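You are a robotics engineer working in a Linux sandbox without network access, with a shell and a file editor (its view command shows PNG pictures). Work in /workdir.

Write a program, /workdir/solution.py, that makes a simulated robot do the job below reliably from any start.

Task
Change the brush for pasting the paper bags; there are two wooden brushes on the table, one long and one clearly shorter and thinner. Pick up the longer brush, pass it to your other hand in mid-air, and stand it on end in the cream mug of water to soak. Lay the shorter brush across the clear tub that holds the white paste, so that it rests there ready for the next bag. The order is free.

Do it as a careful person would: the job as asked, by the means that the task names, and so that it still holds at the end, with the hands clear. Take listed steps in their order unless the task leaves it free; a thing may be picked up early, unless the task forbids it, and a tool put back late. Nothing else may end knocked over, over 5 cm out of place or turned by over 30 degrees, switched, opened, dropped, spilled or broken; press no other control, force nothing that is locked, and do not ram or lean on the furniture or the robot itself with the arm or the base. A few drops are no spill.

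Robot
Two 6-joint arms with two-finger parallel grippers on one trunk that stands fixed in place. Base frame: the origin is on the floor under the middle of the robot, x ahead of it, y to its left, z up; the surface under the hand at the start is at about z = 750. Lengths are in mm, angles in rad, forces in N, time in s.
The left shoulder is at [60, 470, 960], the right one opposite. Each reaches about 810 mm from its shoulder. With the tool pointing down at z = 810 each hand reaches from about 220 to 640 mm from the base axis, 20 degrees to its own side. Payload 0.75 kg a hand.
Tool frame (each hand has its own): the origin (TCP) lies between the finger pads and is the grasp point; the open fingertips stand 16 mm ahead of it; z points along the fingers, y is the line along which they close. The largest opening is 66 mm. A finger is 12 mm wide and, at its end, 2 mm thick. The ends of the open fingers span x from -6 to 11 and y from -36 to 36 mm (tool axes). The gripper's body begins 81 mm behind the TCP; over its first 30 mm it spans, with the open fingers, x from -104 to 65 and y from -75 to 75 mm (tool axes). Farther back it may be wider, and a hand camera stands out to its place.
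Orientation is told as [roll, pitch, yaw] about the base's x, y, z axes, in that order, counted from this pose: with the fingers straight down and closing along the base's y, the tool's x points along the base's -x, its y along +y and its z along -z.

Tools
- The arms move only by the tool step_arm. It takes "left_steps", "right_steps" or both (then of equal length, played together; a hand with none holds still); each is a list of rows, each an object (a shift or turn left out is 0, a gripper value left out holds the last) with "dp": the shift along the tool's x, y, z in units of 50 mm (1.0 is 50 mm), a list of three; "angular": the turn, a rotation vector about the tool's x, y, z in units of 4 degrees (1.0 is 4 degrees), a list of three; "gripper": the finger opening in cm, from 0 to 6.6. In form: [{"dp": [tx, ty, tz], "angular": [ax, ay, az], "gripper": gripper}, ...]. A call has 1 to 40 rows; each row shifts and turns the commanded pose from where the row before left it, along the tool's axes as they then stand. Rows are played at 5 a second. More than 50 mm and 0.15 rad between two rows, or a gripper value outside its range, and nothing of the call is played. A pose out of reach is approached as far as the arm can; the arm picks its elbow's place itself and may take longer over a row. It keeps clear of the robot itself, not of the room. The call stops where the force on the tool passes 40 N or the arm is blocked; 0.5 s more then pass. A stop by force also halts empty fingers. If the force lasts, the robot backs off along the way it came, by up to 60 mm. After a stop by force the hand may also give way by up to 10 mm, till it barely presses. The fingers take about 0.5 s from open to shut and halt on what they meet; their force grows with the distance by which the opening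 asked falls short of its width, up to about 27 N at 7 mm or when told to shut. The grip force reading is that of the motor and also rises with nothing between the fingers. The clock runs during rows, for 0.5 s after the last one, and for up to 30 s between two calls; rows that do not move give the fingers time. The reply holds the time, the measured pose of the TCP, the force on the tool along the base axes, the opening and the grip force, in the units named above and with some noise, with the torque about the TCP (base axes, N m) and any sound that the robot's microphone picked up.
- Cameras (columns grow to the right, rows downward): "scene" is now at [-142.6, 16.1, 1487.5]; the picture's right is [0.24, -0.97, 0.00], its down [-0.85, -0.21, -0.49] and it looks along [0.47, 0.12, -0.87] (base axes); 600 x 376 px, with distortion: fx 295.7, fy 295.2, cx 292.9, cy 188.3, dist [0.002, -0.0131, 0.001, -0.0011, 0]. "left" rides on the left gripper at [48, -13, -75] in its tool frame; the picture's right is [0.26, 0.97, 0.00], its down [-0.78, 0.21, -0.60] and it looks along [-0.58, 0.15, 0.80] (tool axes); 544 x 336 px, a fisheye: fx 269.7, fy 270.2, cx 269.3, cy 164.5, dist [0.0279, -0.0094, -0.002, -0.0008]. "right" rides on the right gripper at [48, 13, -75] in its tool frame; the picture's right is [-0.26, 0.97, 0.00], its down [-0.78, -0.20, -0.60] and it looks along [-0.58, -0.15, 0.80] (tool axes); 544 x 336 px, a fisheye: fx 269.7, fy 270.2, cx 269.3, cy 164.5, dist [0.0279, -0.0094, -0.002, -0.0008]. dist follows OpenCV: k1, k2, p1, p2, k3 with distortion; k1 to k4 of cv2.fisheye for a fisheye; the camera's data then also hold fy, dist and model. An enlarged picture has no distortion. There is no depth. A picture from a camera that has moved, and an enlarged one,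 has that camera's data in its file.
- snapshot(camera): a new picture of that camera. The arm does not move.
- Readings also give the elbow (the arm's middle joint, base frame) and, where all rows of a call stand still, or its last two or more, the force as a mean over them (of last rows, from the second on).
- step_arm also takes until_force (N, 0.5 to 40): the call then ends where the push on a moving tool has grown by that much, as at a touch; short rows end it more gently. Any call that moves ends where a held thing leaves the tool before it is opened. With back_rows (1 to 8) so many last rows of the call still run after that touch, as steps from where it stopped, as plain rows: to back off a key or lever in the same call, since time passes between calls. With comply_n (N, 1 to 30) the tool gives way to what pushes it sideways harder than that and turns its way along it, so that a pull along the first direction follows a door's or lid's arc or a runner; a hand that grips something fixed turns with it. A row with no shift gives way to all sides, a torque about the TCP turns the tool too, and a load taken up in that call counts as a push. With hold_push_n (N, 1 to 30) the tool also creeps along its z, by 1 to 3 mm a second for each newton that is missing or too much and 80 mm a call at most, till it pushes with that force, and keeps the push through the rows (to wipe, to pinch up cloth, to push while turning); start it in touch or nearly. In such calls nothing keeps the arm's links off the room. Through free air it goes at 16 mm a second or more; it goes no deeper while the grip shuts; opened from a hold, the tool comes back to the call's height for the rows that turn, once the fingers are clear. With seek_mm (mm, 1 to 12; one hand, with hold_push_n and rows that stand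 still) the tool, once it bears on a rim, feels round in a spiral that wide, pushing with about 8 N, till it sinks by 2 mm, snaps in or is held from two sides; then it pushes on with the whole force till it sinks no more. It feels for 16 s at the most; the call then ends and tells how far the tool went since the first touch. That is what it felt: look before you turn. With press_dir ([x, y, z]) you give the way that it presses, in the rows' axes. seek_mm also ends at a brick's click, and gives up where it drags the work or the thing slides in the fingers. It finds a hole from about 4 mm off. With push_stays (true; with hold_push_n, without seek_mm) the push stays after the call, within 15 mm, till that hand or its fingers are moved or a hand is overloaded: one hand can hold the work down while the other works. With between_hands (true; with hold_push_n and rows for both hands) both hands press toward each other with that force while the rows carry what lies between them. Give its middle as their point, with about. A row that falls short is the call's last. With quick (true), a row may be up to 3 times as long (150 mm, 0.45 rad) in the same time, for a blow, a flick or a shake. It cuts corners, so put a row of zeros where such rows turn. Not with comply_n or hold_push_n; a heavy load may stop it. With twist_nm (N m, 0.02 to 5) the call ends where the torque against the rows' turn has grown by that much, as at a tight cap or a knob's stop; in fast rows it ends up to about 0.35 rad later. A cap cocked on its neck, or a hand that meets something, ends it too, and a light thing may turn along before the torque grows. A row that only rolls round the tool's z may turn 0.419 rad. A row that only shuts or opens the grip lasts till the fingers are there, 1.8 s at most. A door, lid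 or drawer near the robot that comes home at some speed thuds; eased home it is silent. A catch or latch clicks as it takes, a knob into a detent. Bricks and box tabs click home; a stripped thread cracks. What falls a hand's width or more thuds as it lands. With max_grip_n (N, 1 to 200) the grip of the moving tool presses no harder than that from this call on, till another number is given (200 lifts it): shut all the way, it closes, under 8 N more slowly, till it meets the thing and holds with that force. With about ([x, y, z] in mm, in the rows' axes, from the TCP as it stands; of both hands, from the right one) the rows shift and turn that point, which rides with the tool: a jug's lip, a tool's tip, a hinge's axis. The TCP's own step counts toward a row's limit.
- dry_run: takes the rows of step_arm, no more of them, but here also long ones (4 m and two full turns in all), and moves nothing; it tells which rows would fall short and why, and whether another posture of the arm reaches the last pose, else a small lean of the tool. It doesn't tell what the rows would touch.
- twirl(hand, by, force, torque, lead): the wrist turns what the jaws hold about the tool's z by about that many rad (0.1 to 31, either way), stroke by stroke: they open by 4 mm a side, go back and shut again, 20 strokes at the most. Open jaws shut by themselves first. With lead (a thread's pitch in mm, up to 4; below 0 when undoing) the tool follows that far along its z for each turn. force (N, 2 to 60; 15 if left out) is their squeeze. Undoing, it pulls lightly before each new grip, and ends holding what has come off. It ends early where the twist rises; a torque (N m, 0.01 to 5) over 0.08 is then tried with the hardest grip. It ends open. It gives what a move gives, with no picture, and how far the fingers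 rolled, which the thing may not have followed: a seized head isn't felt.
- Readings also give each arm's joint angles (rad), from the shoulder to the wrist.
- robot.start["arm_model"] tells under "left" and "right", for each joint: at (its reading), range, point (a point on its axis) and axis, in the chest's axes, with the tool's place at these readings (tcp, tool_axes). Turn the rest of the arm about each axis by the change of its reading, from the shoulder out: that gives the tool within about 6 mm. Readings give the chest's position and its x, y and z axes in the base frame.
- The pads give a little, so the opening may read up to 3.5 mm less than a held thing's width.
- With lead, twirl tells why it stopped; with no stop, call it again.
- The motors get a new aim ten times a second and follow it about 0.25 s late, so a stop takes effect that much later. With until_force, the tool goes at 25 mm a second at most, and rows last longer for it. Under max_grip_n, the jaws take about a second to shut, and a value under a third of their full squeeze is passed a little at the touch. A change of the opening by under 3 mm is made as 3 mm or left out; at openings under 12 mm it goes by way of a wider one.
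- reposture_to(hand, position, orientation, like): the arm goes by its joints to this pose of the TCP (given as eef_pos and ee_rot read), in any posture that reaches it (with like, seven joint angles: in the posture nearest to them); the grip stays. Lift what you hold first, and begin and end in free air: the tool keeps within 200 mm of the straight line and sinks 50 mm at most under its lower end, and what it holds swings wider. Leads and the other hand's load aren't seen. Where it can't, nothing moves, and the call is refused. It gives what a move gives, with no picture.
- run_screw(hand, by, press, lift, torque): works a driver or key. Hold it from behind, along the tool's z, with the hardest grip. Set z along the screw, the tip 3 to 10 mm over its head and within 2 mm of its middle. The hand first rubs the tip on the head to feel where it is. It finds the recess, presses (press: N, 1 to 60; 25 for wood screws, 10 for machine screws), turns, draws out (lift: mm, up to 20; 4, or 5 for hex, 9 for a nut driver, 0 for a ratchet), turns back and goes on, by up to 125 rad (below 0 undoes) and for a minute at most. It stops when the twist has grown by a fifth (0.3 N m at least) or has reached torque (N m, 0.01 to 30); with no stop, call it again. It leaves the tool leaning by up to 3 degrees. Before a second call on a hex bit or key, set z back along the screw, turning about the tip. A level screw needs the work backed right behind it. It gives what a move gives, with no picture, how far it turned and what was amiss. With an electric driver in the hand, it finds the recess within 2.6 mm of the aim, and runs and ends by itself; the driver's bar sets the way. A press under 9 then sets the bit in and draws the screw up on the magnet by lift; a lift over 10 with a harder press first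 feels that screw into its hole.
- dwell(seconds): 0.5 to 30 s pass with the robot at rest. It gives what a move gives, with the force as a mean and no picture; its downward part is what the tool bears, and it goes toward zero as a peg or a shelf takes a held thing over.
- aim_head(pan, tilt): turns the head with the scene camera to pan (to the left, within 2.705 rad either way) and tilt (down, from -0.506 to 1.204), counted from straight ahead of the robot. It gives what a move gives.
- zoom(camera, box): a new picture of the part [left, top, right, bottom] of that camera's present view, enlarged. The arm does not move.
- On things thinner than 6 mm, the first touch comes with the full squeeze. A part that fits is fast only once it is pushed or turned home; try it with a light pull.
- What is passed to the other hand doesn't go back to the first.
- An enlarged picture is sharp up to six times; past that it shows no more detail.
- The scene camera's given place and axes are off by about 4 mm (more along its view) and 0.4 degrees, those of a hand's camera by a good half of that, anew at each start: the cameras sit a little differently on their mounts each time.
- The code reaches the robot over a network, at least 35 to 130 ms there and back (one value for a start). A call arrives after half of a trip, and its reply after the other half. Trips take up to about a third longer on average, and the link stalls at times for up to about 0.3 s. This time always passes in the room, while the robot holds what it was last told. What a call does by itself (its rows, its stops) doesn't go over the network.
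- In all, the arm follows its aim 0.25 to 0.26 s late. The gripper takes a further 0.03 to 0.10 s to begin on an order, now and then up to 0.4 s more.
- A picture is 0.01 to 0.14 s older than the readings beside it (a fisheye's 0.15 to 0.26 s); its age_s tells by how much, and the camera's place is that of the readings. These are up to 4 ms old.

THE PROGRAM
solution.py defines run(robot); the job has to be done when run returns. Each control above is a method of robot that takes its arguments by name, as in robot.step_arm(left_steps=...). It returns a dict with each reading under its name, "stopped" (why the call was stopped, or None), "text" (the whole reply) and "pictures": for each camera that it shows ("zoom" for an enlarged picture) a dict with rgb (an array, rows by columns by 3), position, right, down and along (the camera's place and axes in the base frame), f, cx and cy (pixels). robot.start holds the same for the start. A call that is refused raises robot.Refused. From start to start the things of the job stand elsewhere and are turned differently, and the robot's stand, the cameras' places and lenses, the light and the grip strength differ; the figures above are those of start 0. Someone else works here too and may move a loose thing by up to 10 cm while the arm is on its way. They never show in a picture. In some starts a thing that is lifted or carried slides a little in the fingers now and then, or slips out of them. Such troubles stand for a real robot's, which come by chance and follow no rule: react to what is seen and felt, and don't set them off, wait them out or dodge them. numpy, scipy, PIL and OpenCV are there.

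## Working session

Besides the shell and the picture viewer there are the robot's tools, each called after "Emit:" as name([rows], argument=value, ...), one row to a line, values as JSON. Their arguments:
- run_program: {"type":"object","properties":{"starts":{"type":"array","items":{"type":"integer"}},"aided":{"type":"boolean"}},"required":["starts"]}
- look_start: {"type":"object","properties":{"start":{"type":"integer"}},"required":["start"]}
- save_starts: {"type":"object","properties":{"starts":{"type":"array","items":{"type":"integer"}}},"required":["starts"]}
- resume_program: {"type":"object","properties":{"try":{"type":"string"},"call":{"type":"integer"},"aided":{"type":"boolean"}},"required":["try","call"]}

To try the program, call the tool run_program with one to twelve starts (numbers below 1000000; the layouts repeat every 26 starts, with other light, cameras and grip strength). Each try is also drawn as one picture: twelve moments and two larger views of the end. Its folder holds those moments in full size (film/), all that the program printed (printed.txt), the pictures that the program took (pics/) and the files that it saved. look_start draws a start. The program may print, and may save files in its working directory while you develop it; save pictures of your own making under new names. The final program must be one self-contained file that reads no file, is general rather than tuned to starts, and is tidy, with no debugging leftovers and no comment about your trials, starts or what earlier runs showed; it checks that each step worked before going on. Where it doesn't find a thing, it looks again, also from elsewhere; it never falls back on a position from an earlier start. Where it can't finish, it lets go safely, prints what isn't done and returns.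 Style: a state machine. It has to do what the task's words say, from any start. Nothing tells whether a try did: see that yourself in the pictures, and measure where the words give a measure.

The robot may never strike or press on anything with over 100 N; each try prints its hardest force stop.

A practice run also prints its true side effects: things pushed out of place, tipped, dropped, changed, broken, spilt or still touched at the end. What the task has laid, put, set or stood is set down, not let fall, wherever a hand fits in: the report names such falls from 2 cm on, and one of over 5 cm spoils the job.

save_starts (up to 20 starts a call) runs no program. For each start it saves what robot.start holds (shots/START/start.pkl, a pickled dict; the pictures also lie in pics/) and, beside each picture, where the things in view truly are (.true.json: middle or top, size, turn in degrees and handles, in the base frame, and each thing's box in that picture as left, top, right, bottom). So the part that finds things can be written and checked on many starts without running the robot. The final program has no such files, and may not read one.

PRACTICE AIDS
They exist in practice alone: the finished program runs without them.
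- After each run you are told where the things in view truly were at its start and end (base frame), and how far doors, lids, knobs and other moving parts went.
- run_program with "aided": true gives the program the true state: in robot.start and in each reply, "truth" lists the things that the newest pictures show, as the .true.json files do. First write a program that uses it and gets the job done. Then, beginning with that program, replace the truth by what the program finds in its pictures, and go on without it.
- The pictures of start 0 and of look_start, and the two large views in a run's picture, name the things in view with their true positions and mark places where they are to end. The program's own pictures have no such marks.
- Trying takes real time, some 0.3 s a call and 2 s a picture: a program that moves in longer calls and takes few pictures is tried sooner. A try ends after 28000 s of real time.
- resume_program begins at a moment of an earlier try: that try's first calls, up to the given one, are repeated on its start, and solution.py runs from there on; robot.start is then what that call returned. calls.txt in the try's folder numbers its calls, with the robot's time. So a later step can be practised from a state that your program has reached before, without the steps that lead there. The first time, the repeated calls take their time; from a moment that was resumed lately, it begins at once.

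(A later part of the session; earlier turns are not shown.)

```bash
cd /workdir && wc -l src/*.py && cat src/a_base.py src/c_plan.py
```

```text
  304 src/a_base.py
  366 src/b_find.py
  105 src/b_view.py
  249 src/c_plan.py
  104 src/d_rig.py
  146 src/e_aided.py
  478 src/e_job.py
   51 src/x_dbg.py
 1803 total
"""Change the pasting brush.

The long brush is picked up, passed to the other hand and stood in the mug; the
narrow one is laid across the paste tub. Lengths are in mm, angles in rad, and
poses are 4 x 4 matrices in the base frame (most functions take stacks of them).
"""
from collections import Counter, defaultdict
from dataclasses import dataclass, replace

import cv2
import numpy as np
from scipy import ndimage
from scipy.optimize import least_squares
from scipy.spatial.transform import Rotation

X, Y, Z = np.eye(3)
DEG = np.pi / 180
HANDS = ("left", "right")
OTHER = {"left": "right", "right": "left"}

# The things of the job.
TABLE = 750.0
MUG_RIM, MUG_FLOOR = TABLE + 95, TABLE + 7
MUG_RADIUS, MUG_BORE, MUG_HANDLE = 39.0, 35.0, 78.0
TUB_RIM, PASTE_TOP = TABLE + 56, TABLE + 46
TUB_HALF, TUB_CORNER = np.array([89.0, 60.0]), 16.0


@dataclass(frozen=True)
class Kind:
    """A brush. Its frame has the origin at the butt and x towards the bristles."""
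    name: str
    length: float
    wood: float
    balance: float
    diameters: tuple  # of the wooden handle, at equal steps from the butt to the ferrule

    def radius(self, s):
        steps = np.linspace(0, self.wood, len(self.diameters))
        return np.interp(s, steps, self.diameters) / 2


LONG = Kind("long brush", 341.0, 280.0, 190.0, (8.4, 9.7, 10.6, 11.3, 12.3, 12.0))
NARROW = Kind("narrow brush", 248.0, 185.0, 135.0, (6.2, 7.2, 8.0, 8.7, 9.6, 9.2))

# The robot.
SHOULDER = {"left": np.array([60.0, 470.0, 960.0]), "right": np.array([60.0, -470.0, 960.0])}
UPPER_ARM, FOREARM, WRIST_TO_TCP, ELBOW_OFFSET = 305.9, 300.0, 200.0, 0.1974
JOINT_LOW = np.array([-2.0, -1.5, 0.7, -2.85, 0.25, -2.9])
JOINT_HIGH = np.array([2.0, 1.17, 2.9, 2.85, 2.05, 2.9])
PLATE_FRONT, PLATE_BOTTOM, PLATE_TOP = 175.0, 790.0, 831.0
KEEP_OUT = 7.0  # the controller holds the arms this far off the plate
FINGERTIP, WIDE_OPEN = 16.0, 66.0
HAND_CAMERA = np.array([48.0, 0.0, -75.0])
NECK, NECK_TO_EYE = np.array([-207.0, 0.0, 1505.0]), 80.0
TOOL_DOWN = np.diag([-1.0, 1.0, -1.0])


class Trouble(Exception):
    """A step did not work out."""


# ---------------------------------------------------------------- geometry

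def unit(v):
    return v / np.maximum(np.linalg.norm(v, axis=-1, keepdims=True), 1e-9)


def dot(a, b):
    return np.sum(a * b, axis=-1)


def heading(angle):
    return np.stack([np.cos(angle), np.sin(angle), np.zeros_like(angle)], axis=-1)


def scaled(amount, v):
    return np.asarray(amount, float)[..., None] * v


def pose_of(rotation, origin):
    origin = np.asarray(origin, float)
    pose = np.zeros(np.broadcast_shapes(rotation.shape[:-2], origin.shape[:-1]) + (4, 4))
    pose[..., :3, :3], pose[..., :3, 3], pose[..., 3, 3] = rotation, origin, 1
    return pose


def shift(offset):
    return pose_of(np.eye(3), offset)


def turn(axis, angle):
    angle = np.asarray(angle, float)[..., None, None]
    skew = np.cross(np.eye(3), axis)
    return pose_of(np.eye(3) + np.sin(angle) * skew + (1 - np.cos(angle)) * skew @ skew, np.zeros(3))


def frame(origin, x, z_hint=-Z):
    """The pose with this x axis whose z axis is nearest to z_hint."""
    x = unit(x)
    y = unit(np.cross(z_hint, x))
    return pose_of(np.stack(np.broadcast_arrays(x, y, np.cross(x, y)), axis=-1), origin)


def swivel(a, b):
    """The least turn from direction a to direction b."""
    return pose_of(Rotation.align_vectors([b], [a])[0].as_matrix(), np.zeros(3))


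def inverse(pose):
    rotation = np.swapaxes(pose[..., :3, :3], -1, -2)
    return pose_of(rotation, -(rotation @ pose[..., :3, 3:])[..., 0])


def place(pose):
    return pose[..., :3, 3]


def axis_of(pose, index=0):
    return pose[..., :3, index]


def along(brush, s):
    """The point of a brush at s from its butt."""
    return place(brush) + scaled(s, axis_of(brush))


def carry(pose, points):
    return points @ np.swapaxes(pose[..., :3, :3], -1, -2) + place(pose)[..., None, :]


def twist(a, b):
    """The rotation vector from pose a to pose b, in a's axes."""
    return Rotation.from_matrix(a[:3, :3].T @ b[:3, :3]).as_rotvec()


def gap(a, b):
    return np.linalg.norm(place(a) - place(b), axis=-1)


def between(a, b, shares):
    """Poses on the straight way from a to b."""
    rotations = a[:3, :3] @ Rotation.from_rotvec(scaled(shares, twist(a, b))).as_matrix()
    return pose_of(rotations, place(a) + scaled(shares, place(b) - place(a)))


def combinations(*options):
    return [grid.ravel() for grid in np.meshgrid(*options, indexing="ij")]


# ---------------------------------------------------------------- arm model

def solve_joints(hand, pose):
    """The joint angles for a pose of the TCP, with the elbow up and the wrist bent forward."""
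    wrist = place(pose) - WRIST_TO_TCP * axis_of(pose, 2) - SHOULDER[hand]
    waist = np.arctan2(wrist[..., 1], wrist[..., 0])
    cosine = (dot(wrist, wrist) - UPPER_ARM ** 2 - FOREARM ** 2) / (2 * UPPER_ARM * FOREARM)
    bend = np.arccos(np.clip(cosine, -1, 1))
    upper = (np.arctan2(np.hypot(wrist[..., 0], wrist[..., 1]), wrist[..., 2])
             - np.arctan2(FOREARM * np.sin(bend), UPPER_ARM + FOREARM * np.cos(bend)))
    rest = turn(Y, -upper - bend) @ turn(Z, -waist) @ pose
    return np.stack([waist, upper - ELBOW_OFFSET, bend + ELBOW_OFFSET,
                     np.arctan2(rest[..., 1, 2], rest[..., 0, 2]),
                     np.arccos(np.clip(rest[..., 2, 2], -1, 1)),
                     np.arctan2(rest[..., 2, 1], -rest[..., 2, 0])], axis=-1)


def links(hand, joints):
    """The elbow, the wrist and the TCP's pose at these joint angles."""
    q = np.moveaxis(joints, -1, 0)
    upper = shift(SHOULDER[hand]) @ turn(Z, q[0]) @ turn(Y, q[1] + ELBOW_OFFSET)
    elbow = upper @ shift(UPPER_ARM * Z) @ turn(Y, q[2] - ELBOW_OFFSET)
    wrist = elbow @ shift(FOREARM * Z) @ turn(Z, q[3]) @ turn(Y, q[4]) @ turn(Z, q[5])
    return place(elbow), place(wrist), wrist @ shift(WRIST_TO_TCP * Z)


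def strain(joints):
    """A cost that grows towards the joints' limits, the stretched arm and the straight wrist."""
    room = np.minimum(joints - JOINT_LOW, JOINT_HIGH - joints)
    cost = np.clip(1 - room / np.array([0.3, 0.2, 0.35, 0.4, 0.35, 0.35]), 0, None) ** 2 @ [3, 3, 8, 3, 3, 3]
    return np.where(room.min(-1) < 0, np.inf, cost)


FINGER_BALLS = np.array([[2, 1, 3, 7], [-3, 4, -13, 8], [7, 4, -13, 8], [-10, 7, -30, 10],
                         [14, 7, -30, 10], [-15, 8, -52, 11], [18, 8, -52, 11]], float)
BODY_BALLS = np.array([[x, y, -86, 15] for x in (-15, 15) for y in (-62, -31, 0, 31, 62)]
                      + [[-82, 0, -95, 30], [-45, 0, -100, 20], [50, 0, -76, 20],
                         [-10, 0, -120, 32], [0, 0, -160, 35]], float)


def tool_balls(opening):
    """Balls (x, y, z, radius) that fill the gripper, in the tool frame."""
    finger = FINGER_BALLS + [0, opening / 2, 0, 0]
    return np.concatenate([finger, finger * [1, -1, 1, 1], BODY_BALLS])


def brush_balls(kind, brush):
    points = carry(brush, scaled(np.linspace(0, kind.length, 20), X))
    return np.concatenate([points, np.full(points.shape[:-1] + (1,), 5.0)], axis=-1)


def arm_balls(hand, joints, tool):
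    """Balls that fill the arm and what is given in its tool frame, in the base frame."""
    elbow, wrist, tcp = links(hand, joints)
    elbow, wrist = elbow[..., None, :], wrist[..., None, :]
    shares = np.linspace(0, 1, 7)[:, None]
    points = np.concatenate([carry(tcp, tool[..., :3]), wrist + shares * (elbow - wrist),
                             elbow + shares[1:3] * (SHOULDER[hand] - elbow)], axis=-2)
    radii = np.concatenate([np.broadcast_to(tool[..., 3], points.shape[:-2] + tool.shape[-2:-1]),
                            np.full(points.shape[:-2] + (9,), 45.0)], axis=-1)
    return np.concatenate([points, radii[..., None]], axis=-1)


# ---------------------------------------------------------------- obstacles
# An obstacle is a function that gives the distance of points from it.

def outside(*excess):
    excess = np.stack(excess, axis=-1)
    return np.linalg.norm(np.maximum(excess, 0), axis=-1) + np.minimum(excess.max(-1), 0)


def table_top(points):
    return points[..., 2] - TABLE


def base_plate(points):
    height = np.maximum(points[..., 2] - PLATE_TOP, PLATE_BOTTOM - points[..., 2])
    return outside(points[..., 0] - PLATE_FRONT, height) - KEEP_OUT


def post(centre, radius, top):
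    return lambda p: outside(np.linalg.norm(p[..., :2] - centre[:2], axis=-1) - radius, p[..., 2] - top)


def heap(balls):
    return lambda p: np.min([np.linalg.norm(p - ball[:3], axis=-1) - ball[3] for ball in balls], axis=0)


def rod(kind, brush):
    def distance(points):
        s = np.clip(dot(points - place(brush), axis_of(brush)), 0, kind.length)
        return np.linalg.norm(points - along(brush, s), axis=-1) - 6
    return distance


def beyond_rim(tub, points):
    """How far points lie outside the tub's outline, seen from above."""
    x, y = np.moveaxis(np.abs((points - place(tub)) @ tub[:3, :2]) - TUB_HALF + TUB_CORNER, -1, 0)
    return outside(x, y) - TUB_CORNER


def ground(tub, points):
    """The height of what lies under points: the table, the tub's rim or the paste."""
    beyond = beyond_rim(tub, points)
    return np.select([beyond > 3, beyond > -9], [TABLE, TUB_RIM], PASTE_TOP)


def tub_body(tub):
    def distance(points):
        beyond, z = beyond_rim(tub, points), points[..., 2]
        return np.minimum(outside(np.abs(beyond + 4) - 4, z - TUB_RIM), outside(beyond, z - PASTE_TOP))
    return distance


def mug_body(mug, handle_ways):
    """A mug is told by the middle of its rim."""
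    handles = [post(mug + 58 * way, MUG_HANDLE - 60, MUG_RIM - 8) for way in handle_ways]
    parts = [post(mug, MUG_RADIUS + 2, MUG_RIM)] + handles
    return lambda points: np.min([part(points) for part in parts], axis=0)


FIXTURES = [table_top, base_plate] + [post(SHOULDER[hand], radius, top) for hand in HANDS
                                      for radius, top in ((112, 865), (70, 1000))]


def clearances(balls, obstacles):
    return np.stack([np.min(obstacle(balls[..., :3]) - balls[..., 3], axis=-1)
                     for obstacle in obstacles], axis=-1)


def crowding(balls, obstacles, wanted=20.0):
    """A cost that grows as the balls come near an obstacle, and is infinite within one."""
    room = clearances(balls, obstacles)
    cost = np.sum(np.clip(1 - room / wanted, 0, None) ** 2, axis=-1)
    return np.where(room.min(-1) < 0, np.inf, 3 * cost)


def screened(balls, eye, rays, distances, margin):
    """For each ray from the eye, whether one of the balls is in its way within the distance."""
    offsets = balls[..., None, :3] - eye
    miss = np.linalg.norm(np.cross(offsets, rays[..., None, :, :]), axis=-1)
    nearer = np.linalg.norm(offsets, axis=-1) < distances[..., None, :]
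    return np.any((miss < balls[..., None, 3] + margin) & nearer, axis=-2)


def awkwardness(hand, poses, tool, obstacles, wanted=20.0):
    """The cost of each of a stack of poses; tool holds the same balls for all, or a set for each."""
    joints = solve_joints(hand, poses)
    cost = strain(joints)
    free = np.isfinite(cost)
    balls = arm_balls(hand, joints[free], tool if tool.ndim == 2 else tool[free])
    cost[free] += crowding(balls, obstacles, wanted)
    return cost


# ---------------------------------------------------------------- planning
# A grip is the pose of a brush in the tool frame.

PICK_OPENING, NARROW_OPENING = 38.0, 26.0
NEAR, HOVER, LOOK_HEIGHT = 28.0, 65.0, 95.0
BUTT_GRIP, STANDING_GRIP, GRIP_SPACING = 45.0, 115.0, 70.0
LEAN = 24 * DEG
RELAY_COST = 11.0  # of putting a brush down for the other hand to take


@dataclass
class Plan:
    hand: str
    pose: np.ndarray
    grip: np.ndarray
    cost: float


def make_grip(s, side, slant, depth):
    """The brush crosses the fingers at s, depth ahead of the TCP, its bristles towards side * x."""
    direction = scaled(side * np.cos(slant), X) + scaled(np.sin(slant), Z)
    return frame(scaled(depth, Z) - scaled(s, direction), direction, Z)


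def grip_of(pose, brush):
    grip = inverse(pose) @ brush
    return frame(place(grip), axis_of(grip), Z)


def centred(grip):
    """The grip once the closing fingers have brought the brush into their middle."""
    return frame(place(grip) * [1, 0, 1], axis_of(grip) * [1, 0, 1], Z)


def held_at(grip):
    """How far from its butt the fingers hold a brush."""
    return -grip[..., 0, 3] / grip[..., 0, 0]


def backed_off(poses, distance=HOVER):
    return poses @ shift(-distance * Z)


def raised(poses, height):
    return shift(height * Z) @ poses


def cheapest(hand, poses, grips, costs):
    best = np.argmin(costs)
    return Plan(hand, poses[best], np.broadcast_to(grips, poses.shape)[best], costs[best])


def repetition(poses, tried):
    """A cost for being like poses that have been tried already."""
    scale = np.array([0.5, 0.5, 0.5, 40])
    return sum(4 * np.exp(-np.sum(((poses - pose) / scale) ** 2, axis=(-2, -1))) for pose in tried)


def pick_options(hand, kind, brush, tub, obstacles, best_at, tried):
    """Poses, grips and costs for taking a lying brush, best at best_at from its butt."""
    s, side, slant, roll = combinations(np.arange(25, kind.wood - 5, 10.0), (-1, 1),
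                                        np.arange(-30, 31, 15) * DEG, np.arange(-68, 69, 4) * DEG)
    points = along(brush, s)
    on_table = points[:, 2] < TABLE + 15
    room = points[:, 2] - ground(tub, points) - 6 * ~on_table
    grips = make_grip(s, side, slant, np.clip(FINGERTIP - room, -5, FINGERTIP - 5))
    poses = frame(place(brush), axis_of(brush)) @ turn(X, roll) @ inverse(grips)
    costs = ((roll / np.where(on_table, 13 * DEG, 30 * DEG)) ** 2 + (slant / (20 * DEG)) ** 2
             + np.sqrt(1 + ((s - best_at) / 15) ** 2) + 0.7 * (side > 0))
    costs[on_table & (np.abs(roll) > 28 * DEG)] = np.inf  # the upper finger would pass over the brush
    costs += 10 * np.clip(1 - beyond_rim(tub, points) / 25, 0, 1) ** 2  # the paste would stick to the fingers
    costs += (fingers_cost(hand, poses, NARROW_OPENING, obstacles)
              + sum(fingers_cost(hand, backed_off(poses, standoff), PICK_OPENING, obstacles) / 2
                    for standoff in (NEAR, HOVER)))
    return poses, grips, costs + repetition(poses, tried)


def fingers_cost(hand, poses, opening, obstacles):
    """The awkwardness of poses in which the open fingertips may touch the table."""
    obstacles = [obstacle for obstacle in obstacles if obstacle is not table_top]
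    return awkwardness(hand, poses, tool_balls(opening), obstacles + [lambda p: table_top(p) + 12], 12.0)


def receiving_grip(grip):
    """The taker's grip on the long brush: beside the giver's, and well above the mug."""
    s = held_at(grip)
    s = s + GRIP_SPACING if s < 0.45 * LONG.wood else min(s - GRIP_SPACING, STANDING_GRIP)
    return make_grip(s, -1, 0.0, -7.0)


def plan_meeting(giver, grip, joints, spot, obstacles, tried):
    """Where the giver offers the long brush, near spot, and where the other hand takes it."""
    taker, taken = OTHER[giver], receiving_grip(grip)
    x, y, z, yaw, roll = combinations(np.arange(320, 521, 40), np.arange(-160, 161, 40), (TABLE + 180, TABLE + 215),
                                      np.r_[-45:46:15, 135:226:15] * DEG, np.arange(45, 86, 20) * DEG)
    direction = heading(yaw)
    brush = frame(np.stack([x, y, z], -1) - held_at(taken) * direction, direction)
    inward = np.sign(direction[:, 0]) * (-1 if giver == "left" else 1)
    offer = brush @ turn(X, inward * roll) @ inverse(grip)
    take = brush @ turn(X, inward * (roll - 135 * DEG)) @ inverse(taken)
    tool = tool_balls(WIDE_OPEN)
    costs = crowding(brush_balls(LONG, brush), obstacles, 50.0) + repetition(offer, tried)
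    for hand, poses in ((giver, offer), (taker, take)):
        costs += awkwardness(hand, poses, tool, obstacles, 35.0) + strain(solve_joints(hand, backed_off(poses, 90)))
    costs += (dot(*[along(brush, LONG.balance)[:, :2] - spot[:2]] * 2) / 150 ** 2 + (z - TABLE) / 100
              + np.linalg.norm(solve_joints(giver, offer) - joints, axis=-1) / 2)
    return cheapest(giver, offer, grip, costs), cheapest(taker, take, taken, costs)


def in_mug(mug, towards, lean):
    """The long brush with its bristles on the mug's floor, leaning evenly across the middle."""
    direction = -np.sin(lean) * towards - np.cos(lean) * Z
    tip = mug + (MUG_RIM - MUG_FLOOR) * (-Z - np.tan(lean) / 2 * towards)
    return frame(tip - LONG.length * direction, direction, towards)


def over_mug(brush, mug, height):
    """The brush moved so that its bristles are this high over the middle of the mug."""
    return shift(mug + height * Z - along(brush, LONG.length)) @ brush


def drawn_back(poses, towards, distance=85.0):
    """The open hand follows the long brush as that tips onto the mug's rim, and draws back by the distance.

    It aims a little high, because an arm sags when its shoulder turns from lowering to lifting.
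    """
    return shift(30 * towards + (15 + distance / 10) * Z) @ backed_off(poses, distance)


def hidden_share(hand, poses, tool, targets):
    """The share of the targets that an arm hides from the head."""
    balls = arm_balls(hand, solve_joints(hand, poses), tool)
    offsets = targets - NECK - NECK_TO_EYE * X
    return screened(balls, NECK + NECK_TO_EYE * X, unit(offsets), np.linalg.norm(offsets, axis=-1), 15).mean(-1)


def plan_stand(hand, grip, mug, obstacles, tried=(), joints=None, keep_free=None):
    """The pose that leans the long brush in the mug, out of the way of the balls keep_free."""
    towards, roll = combinations(np.arange(0, 360, 15) * DEG, np.arange(0, 360, 10) * DEG)
    brush = in_mug(mug, heading(towards), LEAN)
    hovering = over_mug(brush, mug, 50)
    poses, above = [b @ turn(X, roll) @ inverse(grip) for b in (brush, hovering)]
    tool = tool_balls(WIDE_OPEN)
    costs = (awkwardness(hand, poses, tool, obstacles, 50.0) + awkwardness(hand, above, tool, obstacles)
             + awkwardness(hand, drawn_back(poses, heading(towards)), tool, obstacles, 50.0) / 2)
    free = np.isfinite(costs)
    targets = np.concatenate([carry(hovering[free], scaled(np.linspace(170, LONG.length, 6), X)),
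                              np.broadcast_to(mug, (free.sum(), 2, 3))], axis=1)
    costs[free] += 10 * hidden_share(hand, above[free], tool, targets)
    costs += 150 * np.clip(dot(axis_of(brush), unit(mug - NECK)) - 0.75, 0, None) ** 2
    costs += 6 * np.clip(axis_of(poses, 2)[:, 2], 0, None) ** 2 + repetition(poses, tried)
    if joints is not None:
        costs += np.linalg.norm(solve_joints(hand, above) - joints, axis=-1) / 2
    if keep_free is not None:
        resting = brush_balls(LONG, in_mug(mug, heading(towards), RESTING_LEAN))
        costs += 10 * np.clip(1 - clearances(resting, [heap(keep_free)])[:, 0] / 110, 0, None) ** 2
    return cheapest(hand, poses, grip, costs)


def plan_lay(hand, picked, grip, tub, obstacles, tried):
    """The pose that holds the narrow brush level across the tub, with the side up that it had when picked."""
    picked_roll = -np.arcsin((picked @ grip)[2, 1])
    yaw, flip, roll, aside, slide = combinations(np.arange(-30, 31, 10) * DEG, (-90 * DEG, 90 * DEG),
                                                 np.arange(-45, 46, 7.5) * DEG, (-20.0, 0.0, 20.0), (0.0, 10.0))
    direction = axis_of(tub @ turn(Z, yaw + flip))
    middle = along(tub, aside) + NARROW.radius(NARROW.balance) * Z
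    brush = frame(middle - scaled(NARROW.balance + slide, direction), direction)
    poses = brush @ turn(X, roll) @ inverse(grip)
    tool = tool_balls(NARROW_OPENING)
    costs = (awkwardness(hand, poses, tool, obstacles) + awkwardness(hand, raised(poses, LOOK_HEIGHT), tool, obstacles)
             + 2 * hidden_share(hand, poses, tool, carry(brush, scaled(np.linspace(0, NARROW.wood, 8), X)))
             + (yaw / (30 * DEG)) ** 2 + (aside / 25) ** 2 + (slide / 15) ** 2 + repetition(poses, tried)
             + (roll / (30 * DEG)) ** 2 + ((roll - picked_roll) / (22 * DEG)) ** 4)
    return cheapest(hand, poses, grip, costs)


def best_pair(hand, options, sequel):
    """The pick that goes best with what follows it, and that sequel; each way round is weighed."""
    poses, grips, costs = options
    picks = [cheapest(hand, poses, grips, np.where(grips[:, 0, 0] * side > 0, costs, np.inf)) for side in (-1, 1)]
    return min([(pick, sequel(pick)) for pick in picks if np.isfinite(pick.cost)], key=total_cost, default=None)


def total_cost(plans):
    return np.inf if plans is None else sum(plan.cost for plan in plans)


def plan_look(hand, spot, obstacles):
    """A pose from which the hand's camera sees the table round a spot, between the open fingers."""
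    yaw, roll, pitch = combinations(np.arange(-180, 180, 15) * DEG, np.arange(-20, 21, 10) * DEG,
                                    np.arange(-30, 11, 10) * DEG)
    rotation = turn(Z, yaw) @ pose_of(TOOL_DOWN, np.zeros(3)) @ turn(X, roll) @ turn(Y, -pitch)
    poses = shift(spot) @ rotation @ shift([70, 0, -200])
    sight = unit(carry(poses, HAND_CAMERA[None])[:, 0] - spot)
    costs = (awkwardness(hand, poses, tool_balls(WIDE_OPEN), obstacles, 40.0) + 3 * np.cos(yaw) ** 2
             + dot(*[sight - unit(Z + 0.15 * X)] * 2) / 0.2 ** 2)
    return cheapest(hand, poses, np.eye(4), costs)


def plan_put_down(hand, kind, grip, view, spot, obstacles):
    """A pose that lays a held brush on bare table near a spot; the narrow one within the other hand's reach."""
    x, y, yaw, roll = combinations(*[np.arange(-300, 301, 30)] * 2, np.arange(0, 360, 15) * DEG,
                                   np.arange(-12, 13, 12) * DEG)
    balance = np.stack([spot[0] + x, spot[1] + y, np.full(x.shape, TABLE)], axis=-1)
    brush = frame(balance - kind.balance * heading(yaw), heading(yaw))
    s, t, z = combinations(np.linspace(-25, kind.length + 25, 14), (-45, -15, 15, 45), 0)
    taken_up = 1 - bare(view.colours(carry(brush, np.stack([s, t, z], axis=-1))))
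    costs = 60 * taken_up.mean(-1) + (roll / (15 * DEG)) ** 2 + np.hypot(x, y) / 200
    if kind is NARROW:
        reach = (SHOULDER[OTHER[hand]] - balance) * [1, 1, 0]
        costs += np.clip(np.linalg.norm(reach, axis=-1) - 540, 0, None) / 12 + dot(unit(reach), axis_of(brush, 1)) ** 2
    poses = raised(brush, FINGERTIP - along(grip, held_at(grip))[2]) @ turn(X, roll) @ inverse(grip)
    borne = taken_up[:, (np.abs(s - kind.balance) < 50) & (np.abs(t) < 20)].mean(-1) < 0.2
    costs[borne] += (fingers_cost(hand, poses[borne], NARROW_OPENING, obstacles)
                     + strain(solve_joints(hand, backed_off(poses[borne])))
                     + crowding(brush_balls(kind, raised(brush[borne], 8)), obstacles, 50.0))
    return cheapest(hand, poses, grip, np.where(borne, costs, np.inf))


def plan_route(hand, start, goal, tool, obstacles):
    """Poses on a free way from start to goal, or None. Joints move evenly between waypoints."""
    first, last = solve_joints(hand, start), solve_joints(hand, goal)
    ends = clearances(arm_balls(hand, np.array([first, last]), tool), obstacles)
    needed = np.minimum(ends.min(0) - 2, 25)
    lifts = [[solve_joints(hand, raised(pose, height)) for height in (0, 50, 110)] for pose in (start, goal)]
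    detours = [[a, b] for a in lifts[0] for b in lifts[1]]
    random = np.random.default_rng(0)
    spread = np.array([0.4, 0.4, 0.4, 0.6, 0.4, 0.8])
    for _ in range(150):
        via = np.clip((first + last) / 2 + spread * random.normal(size=6), JOINT_LOW, JOINT_HIGH)
        detours.append([lifts[0][random.integers(3)], via, lifts[1][random.integers(3)]])
    best, best_cost = None, np.inf
    for detour in detours:
        waypoints = np.array([first] + detour + [last])
        steps = np.linalg.norm(np.diff(waypoints, axis=0) * [2, 2, 1.5, 0.7, 1, 0.7], axis=1)
        if steps.sum() >= best_cost:
            continue
        marks = np.r_[0, np.cumsum(steps)]
        samples = np.linspace(0, marks[-1], int(marks[-1] / 0.04) + 2)
        joints = np.stack([np.interp(samples, marks, q) for q in waypoints.T], axis=-1)
        if not np.allclose(joints, np.clip(joints, np.minimum(JOINT_LOW, first), np.maximum(JOINT_HIGH, first))):
            continue
        room = clearances(arm_balls(hand, joints, tool), obstacles).min(0)
        cost = steps.sum() + np.sum(np.clip(np.minimum(ends.min(0), 50) - room, 0, None)) / 25
        if np.all(room >= needed) and cost < best_cost:
            best, best_cost = joints, cost
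    return None if best is None else links(hand, best)[2]
```

```bash
cd /workdir && cat src/d_rig.py && sed -n 1,260p src/e_job.py
```

```text
# ---------------------------------------------------------------- motion

TOUCH = 9.5  # N, more than the joints' friction shows on the way down


class Rig:
    """Moves the arms. The joints are soft, so every move starts from the measured pose."""

    def __init__(self, robot):
        self.robot, self.reading = robot, robot.start
        self.held = {}  # by hand: the kind of brush and the grip on it

    def pose(self, hand):
        rotation = Rotation.from_euler("xyz", self.reading[hand + "_ee_rot"]).as_matrix()
        return pose_of(rotation @ TOOL_DOWN, self.reading[hand + "_eef_pos"])

    def joints(self, hand):
        return solve_joints(hand, self.pose(hand))

    def opening(self, hand):
        return self.reading[hand + "_width"]

    def grips_something(self, hand):
        return 0.8 < self.opening(hand) < 15.0

    def tool(self, hand):
        """Balls that fill the gripper and what it holds."""
        balls = tool_balls(self.opening(hand))
        return np.concatenate([balls, brush_balls(*self.held[hand])]) if hand in self.held else balls

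    def play(self, hand, rows, may_touch=False):
        try:
            self.reading = self.robot.step_arm(**{hand + "_steps": rows})
        except self.robot.Refused as refusal:
            raise Trouble(f"a move of the {hand} arm was refused: {refusal}") from None
        dbg_move(self, hand, rows)  #DBG
        for holder in list(self.held):
            if not self.grips_something(holder):
                raise Trouble(f"the {self.held.pop(holder)[0].name} slipped out of the {holder} hand")
        if self.reading["stopped"] and not may_touch:
            raise Trouble(f"the {hand} arm stopped: {self.reading['stopped']}")

    def open(self, hand, *openings):
        """Bring the fingers to these openings in turn. A call can end early, so the last one is checked."""
        for steps in (openings, openings[-1:], openings[-1:]):
            self.play(hand, [{"gripper": opening / 10} for opening in steps] + [{}])
            if abs(self.opening(hand) - openings[-1]) < 5:
                return
        raise Trouble(f"the {hand} hand does not open")

    def grasp(self, hand, kind, brush):
        grip = centred(inverse(self.pose(hand)) @ brush)
        self.play(hand, [{"gripper": 0}, {}])
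        if not self.grips_something(hand):
            raise Trouble(f"the {hand} hand missed the {kind.name}")
        self.held[hand] = kind, grip

    def release(self, hand, opening):
        """Open the fingers step by step."""
        del self.held[hand]
        self.open(hand, 16, *np.arange(16, opening, 8), opening, opening)

    def follow(self, hand, poses, pace, may_touch=False):
        """Go through the poses, gently at both ends, by at most pace mm a row."""
        sizes = [max(gap(a, b), 280 * np.linalg.norm(twist(a, b))) for a, b in zip(poses, poses[1:])]
        marks = np.r_[0, np.cumsum(sizes)]
        count = int(marks[-1] / pace) + 3
        if count > 39 and len(poses) > 2:
            self.follow(hand, poses[:len(poses) // 2 + 1], pace)
            return self.follow(hand, poses[len(poses) // 2:], pace)
        count = min(count, 39)
        speeds = np.minimum(np.minimum(np.arange(count), np.arange(count)[::-1]) + 1, 3)
        indices = np.interp(np.r_[0, np.cumsum(speeds)] / speeds.sum() * marks[-1], marks, np.arange(len(poses)))
        stops = [between(poses[i], poses[i + 1], np.array([index - i]))[0]
                 for index, i in zip(indices, np.minimum(indices.astype(int), len(poses) - 2))]
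        self.play(hand, [{"dp": list(place(inverse(a) @ b) / 50), "angular": list(twist(a, b) / (4 * DEG))}
                         for a, b in zip(stops, stops[1:])] + [{}], may_touch)
        if gap(self.pose(hand), poses[-1]) > 60:
            raise Trouble(f"the {hand} arm did not get where it was sent")

    def move(self, hand, goal, pace, may_touch=False):
        self.follow(hand, [self.pose(hand), goal], pace, may_touch)

    def touch_down(self, hand, goal):
        """Move along the fingers of a pose down to the table, and on until their tips bear on it."""
        tips = np.stack(combinations((-4, 8), np.array([-0.5, 0.5]) * self.opening(hand), FINGERTIP), axis=-1)
        goal = backed_off(goal, (carry(goal, tips)[:, 2].min() - TABLE + 2) / axis_of(goal, 2)[2])
        if carry(self.pose(hand), tips)[:, 2].min() < TABLE + 8:
            self.settle(hand, backed_off(goal, NEAR), 7.0)
        self.move(hand, goal, 10.0, may_touch=True)
        for _ in range(4):
            if self.reading[hand + "_ft_force"][2] > TOUCH or self.reading["stopped"]:
                return
            self.move(hand, raised(self.pose(hand), -3), 10.0, may_touch=True)

    def settle(self, hand, goal, tolerance=3.0, tries=4):
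        """Move, and correct the pose until it is read within the tolerance."""
        for _ in range(tries):
            pose = self.pose(hand)
            if gap(pose, goal) < tolerance and np.linalg.norm(twist(pose, goal)) < 0.6 * DEG * tolerance:
                return
            self.move(hand, goal, 15.0)


# ---------------------------------------------------------------- the job

HEAD_AIMS = ((0.0, 0.95), (0.5, 0.95), (-0.5, 0.95), (0.0, 0.7))
PARK = {hand: pose_of(TOOL_DOWN, SHOULDER[hand] + [280, 0, 120]) for hand in HANDS}
STEREO_PAN = 0.7
MOST_TRIES, MOST_SEARCHES, MOST_FAILURES = 8, 2, 6


def around(spot, reach, heights):
    return np.array([[*(spot[:2] + reach * way[:2]), z] for way in ROUND[::3] for z in heights])


def brush_ends(kind, brush):
    return along(brush, np.array([-15, kind.length + 15]))


def motion_onto(brush, target, s):
    """The least motion that lays a brush along the target, with their points at s together."""
    return shift(along(target, s)) @ swivel(axis_of(brush), axis_of(target)) @ shift(-along(brush, s))


def slope_of(brush):
    return np.arcsin(axis_of(brush)[2])


def sloped(brush, s, slope):
    """The brush turned about its point at s so that it rises towards its bristles at this angle."""
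    direction = np.cos(slope) * unit(axis_of(brush) * [1, 1, 0]) + np.sin(slope) * Z
    return frame(along(brush, s) - s * direction, direction)


class Job:
    """The state machine. A state is a method that returns the next state, or raises Trouble."""

    def __init__(self, robot):
        self.robot, self.rig, self.eyes = robot, Rig(robot), Eyes(robot)
        self.mug = self.tub = self.standing = None
        self.handle_ways = ROUND
        self.lying = {}  # by kind: the pose of a brush as last seen lying
        self.taker = None  # the hand that the long brush has been passed to
        self.set_down = False  # the narrow brush was last let go on the tub; it did not fall there
        self.tried = defaultdict(list)  # by state: the poses that it has aimed for
        self.way_out = None  # a hand that is close to things, and a pose in free air for it
        self.wanted = None  # the kind of brush to search for
        self.tries, self.failures, self.searches = Counter(), Counter(), Counter()

    def run(self):
        state = self.survey
        while state:
            self.tries[state] += 1
            dbg_state(self, state)  #DBG
            try:
                state = state()
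            except Trouble as trouble:
                print(f"{state.__name__}: {trouble}")
                dbg("  TROUBLE", trouble)  #DBG
                self.failures[state] += 1
                if state == self.give_up:
                    break
                state = self.recover if self.failures[state] < MOST_FAILURES else self.give_up
        self.report()

    def report(self):
        undone = [text for text, done in (
            ("the long brush has not been passed to the other hand", self.taker is not None),
            ("the long brush is not seen standing in the mug", self.standing is not None),
            ("the narrow brush is not seen lying across the tub", self.narrow_is_laid())) if not done]
        print("Not done: " + "; ".join(undone) if undone else "Done.")

    # ------------------------------------------------------------ what is known

    def narrow_is_laid(self):
        return self.set_down and NARROW in self.lying and lies_across(self.tub, self.lying[NARROW])

    def work_spot(self):
        return (place(self.tub) + self.mug) / 2

    def obstacles(self, but=None):
        if self.mug is None or self.tub is None:
            return FIXTURES + [lambda points: points[..., 2] - MUG_RIM]
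        brushes = list(self.lying.items()) + [(LONG, self.standing)] * (self.standing is not None)
        return (FIXTURES + [mug_body(self.mug, self.handle_ways), tub_body(self.tub)]
                + [rod(kind, brush) for kind, brush in brushes if kind is not but])

    def pick_plans(self, kind, hands, best_at, sequel):
        """The best pick of a lying brush, and the plan that sequel(pick, obstacles) gives for it."""
        obstacles, tried = self.obstacles(but=kind), self.tried[self.pick_long if kind is LONG else self.pick_narrow]
        return min([best_pair(hand, pick_options(hand, kind, self.lying[kind], self.tub, obstacles, best_at, tried),
                              lambda pick: sequel(pick, obstacles)) for hand in hands], key=total_cost)

    def plan_long(self):
        """The pick of the long brush, and how it gets into the mug. Once passed, it stays with its taker."""
        def stand(pick, obstacles):
            return plan_stand(pick.hand, pick.grip, self.mug, obstacles)

        def pass_and_stand(pick, obstacles):
            return plan_stand(OTHER[pick.hand], receiving_grip(pick.grip), self.mug, obstacles)

        plans = self.pick_plans(LONG, [self.taker], STANDING_GRIP + 25, stand) if self.taker else None
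        if np.isfinite(total_cost(plans)):
            return plans
        on_table = along(self.lying[LONG], BUTT_GRIP)[2] < TABLE + 15  # only the fingertips get round it there
        return self.pick_plans(LONG, HANDS, LONG.balance if on_table else BUTT_GRIP, pass_and_stand)

    def plan_narrow(self):
        """The pick of the narrow brush, and how it gets on the tub."""
        def lay(pick, obstacles):
            plan = plan_lay(pick.hand, pick.pose, pick.grip, self.tub, obstacles, self.tried[self.lay_narrow])
            return replace(pick, cost=RELAY_COST) if self.needs_relay(plan) else plan

        return self.pick_plans(NARROW, HANDS, NARROW.balance, lay)

    def needs_relay(self, lay):
        """Whether the other arm had better lay the narrow brush on the tub."""
        return lay.cost > RELAY_COST and lay.hand != ("left" if place(self.tub)[1] > 0 else "right")

    def room_for_narrow(self):
        """Balls that fill the way of the arms that are to move the narrow brush."""
        plans = self.plan_narrow() if NARROW in self.lying else None
        if not np.isfinite(total_cost(plans)):
            return np.array([[*place(self.tub) + 100 * Z, 100]])
        return np.concatenate([arm_balls(plan.hand, solve_joints(plan.hand, raised(plan.pose, height)),
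                                         tool_balls(WIDE_OPEN)) for plan in plans for height in (0, 90)])

    def hides_vessels(self, hand):
        targets = np.vstack([around(self.mug, MUG_RADIUS, (MUG_RIM,)), around(place(self.tub), 75, (TUB_RIM,))])
        return hidden_share(hand, self.rig.pose(hand), self.rig.tool(hand), targets) > 0.1

    def see_held(self, hand, views, slack):
        """The pose of the brush in a hand as pictures from the head show it, or None."""
        rig, (kind, grip) = self.rig, self.rig.held[hand]
        arm = arm_balls(hand, rig.joints(hand), tool_balls(rig.opening(hand)))
        return measure_brush(views, kind, rig.pose(hand) @ grip, held_at(grip), np.array([25, slack, slack]),
                             slack * DEG, arm)

    def held_ends(self, hand):
        kind, grip = self.rig.held[hand]
        return brush_ends(kind, self.rig.pose(hand) @ grip)

    # ------------------------------------------------------------ shared moves

    def travel(self, hand, goal):
        rig, other = self.rig, OTHER[hand]
        obstacles = self.obstacles() + [heap(arm_balls(other, rig.joints(other), rig.tool(other)))]
        route = plan_route(hand, rig.pose(hand), goal, rig.tool(hand), obstacles)
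        if route is None:
            raise Trouble(f"the {hand} arm finds no free way")
        rig.follow(hand, route, 28.0 if hand in rig.held else 38.0)

    def park(self, hand):
        if gap(self.rig.pose(hand), PARK[hand]) > 60:
            self.travel(hand, PARK[hand])

    def withdraw(self):
        if self.way_out:
            (hand, pose), self.way_out = self.way_out, None
            self.rig.move(hand, pose, 12.0)

    def line_up(self, hand, kind, pose, grip):
        """Steer the open fingers round a brush by the hand's own camera.

        Returns the pose of the brush as that camera saw it, and whether the fingers are ready to shut on it.
        """
        rig, s, brush, first = self.rig, held_at(grip), pose @ grip, pose
        on_table = along(brush, s)[2] < TABLE + 15
        play = 16 if on_table else np.clip(FINGERTIP - along(grip, s)[2] - 8, 4, 10)  # the table sets the depth
        for standoff, tolerance in ((HOVER, (15, 8, 15)), (NEAR, (10, 4, 10)), (0, (14, 7, play))):
            for _ in range(3 if standoff else 2):
                if standoff == 0 and on_table:
                    rig.open(hand, NARROW_OPENING)
                    rig.touch_down(hand, pose)
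                else:
                    rig.settle(hand, backed_off(pose, standoff), min(tolerance) * 0.7)
                self.way_out = hand, backed_off(pose, HOVER + 15)
                brush = measure_brush([self.eyes.from_hand(hand)], kind, brush, s, 15.0, 6 * DEG)
                if brush is None:
                    raise Trouble(f"the {hand} hand's camera does not find the {kind.name}")
                seen = inverse(pose) @ brush
                offset = along(seen, s) - along(grip, s)
                if standoff < HOVER and abs(offset[0]) < 20:
                    offset -= dot(offset, axis_of(seen)) * axis_of(seen)
                pose = pose @ shift(offset) @ turn(Z, np.arctan(axis_of(seen)[1] / axis_of(seen)[0]))
                if gap(pose, first) > 45:
                    raise Trouble(f"the {kind.name} is no longer where it was")
                error = place(inverse(rig.pose(hand)) @ backed_off(pose, standoff))
                dbg(f"  standoff {standoff} error {error} moved {place(pose) - place(first)}")  #DBG
                if np.all(np.abs(error) < tolerance) and not standoff:
                    return brush, True
                if not np.isfinite(awkwardness(hand, pose[None], tool_balls(NARROW_OPENING), [base_plate])[0]):
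                    return brush, False
                if np.all(np.abs(error) < tolerance):
                    break
            if abs(error[1]) > 11:
                return brush, False
        return brush, abs(error[2]) < 14

    def pick(self, kind, plans, tried):
        """Lift a lying brush. If the hand cannot get at it as planned, back off and keep the closer look."""
        if not np.isfinite(total_cost(plans)):
            raise Trouble(f"no hand can take the {kind.name} as it lies")
        rig, hand, brush = self.rig, plans[0].hand, self.lying[kind]
        dbg(f"  plan {hand} cost {plans[0].cost:.1f}+{plans[1].cost:.1f} s {held_at(plans[0].grip):.0f} z {axis_of(plans[0].pose, 2)}")  #DBG
        tried.append(plans[0].pose)
        self.park(OTHER[hand])
        rig.open(hand, PICK_OPENING)
        self.travel(hand, backed_off(plans[0].pose, HOVER + 20))
        seen, ready = self.line_up(hand, kind, plans[0].pose, plans[0].grip)
        if not ready:
            dbg("  TROUBLE replan", dbg_brush(seen, kind))  #DBG
            s = held_at(plans[0].grip)
            self.lying[kind] = raised(sloped(seen, s, slope_of(brush)), along(brush, s)[2] - along(seen, s)[2])
            return self.withdraw()
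        rig.grasp(hand, kind, seen)
        del self.lying[kind]
        if kind is LONG and hand != self.taker:
            self.taker = None
        lifted = raised(rig.pose(hand), 22)
        under_plate = PLATE_FRONT + 25 - brush_ends(kind, brush)[:, 0].min()
        if under_plate > 0:
            rig.settle(hand, lifted, 8.0)
            lifted = shift(under_plate * X) @ lifted
        rig.follow(hand, [rig.pose(hand), lifted, backed_off(raised(lifted, 35), 40)], 12.0)
        self.way_out = None

    # ------------------------------------------------------------ states

    def survey(self):
        """With the hands out of the way, find the things."""
        rig = self.rig
        for hand in sorted(HANDS, key=lambda hand: (hand in rig.held, -rig.pose(hand)[2, 3])):
            if hand not in rig.held or self.hides_vessels(hand):
                self.park(hand)
        for pan, tilt in HEAD_AIMS:
            view = self.eyes.overview(pan, tilt)
            middle, reach = view.at_height(view.axes[2], TABLE) + 90 * heading(pan), (320, 520)
            mug, tub = find_mug(view, middle, reach), find_tub(view, middle, reach)
            if mug is not None and tub is not None:
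                break
            for hand in list(rig.held):
                self.park(hand)
        else:
            raise Trouble("the mug and the tub are not both to be seen")
        self.mug, self.tub, self.handle_ways = mug, tub, handle_ways(view, mug)
        if not rig.held:
            self.standing = find_standing(view, mug)
            self.lying = find_lying(view, middle, reach, tub, self.standing)
        dbg_world(self)  #DBG
        return self.choose

    def choose(self):
        for hand, (kind, _) in self.rig.held.items():
            if kind is NARROW:
                return self.lay_narrow
            return self.stand_long if hand == self.taker else self.pass_on
        for kind, done, state in ((LONG, self.standing is not None, self.pick_long),
                                  (NARROW, self.narrow_is_laid(), self.pick_narrow)):
            if done or self.tries[state] >= MOST_TRIES:
                continue
            if kind in self.lying:
```

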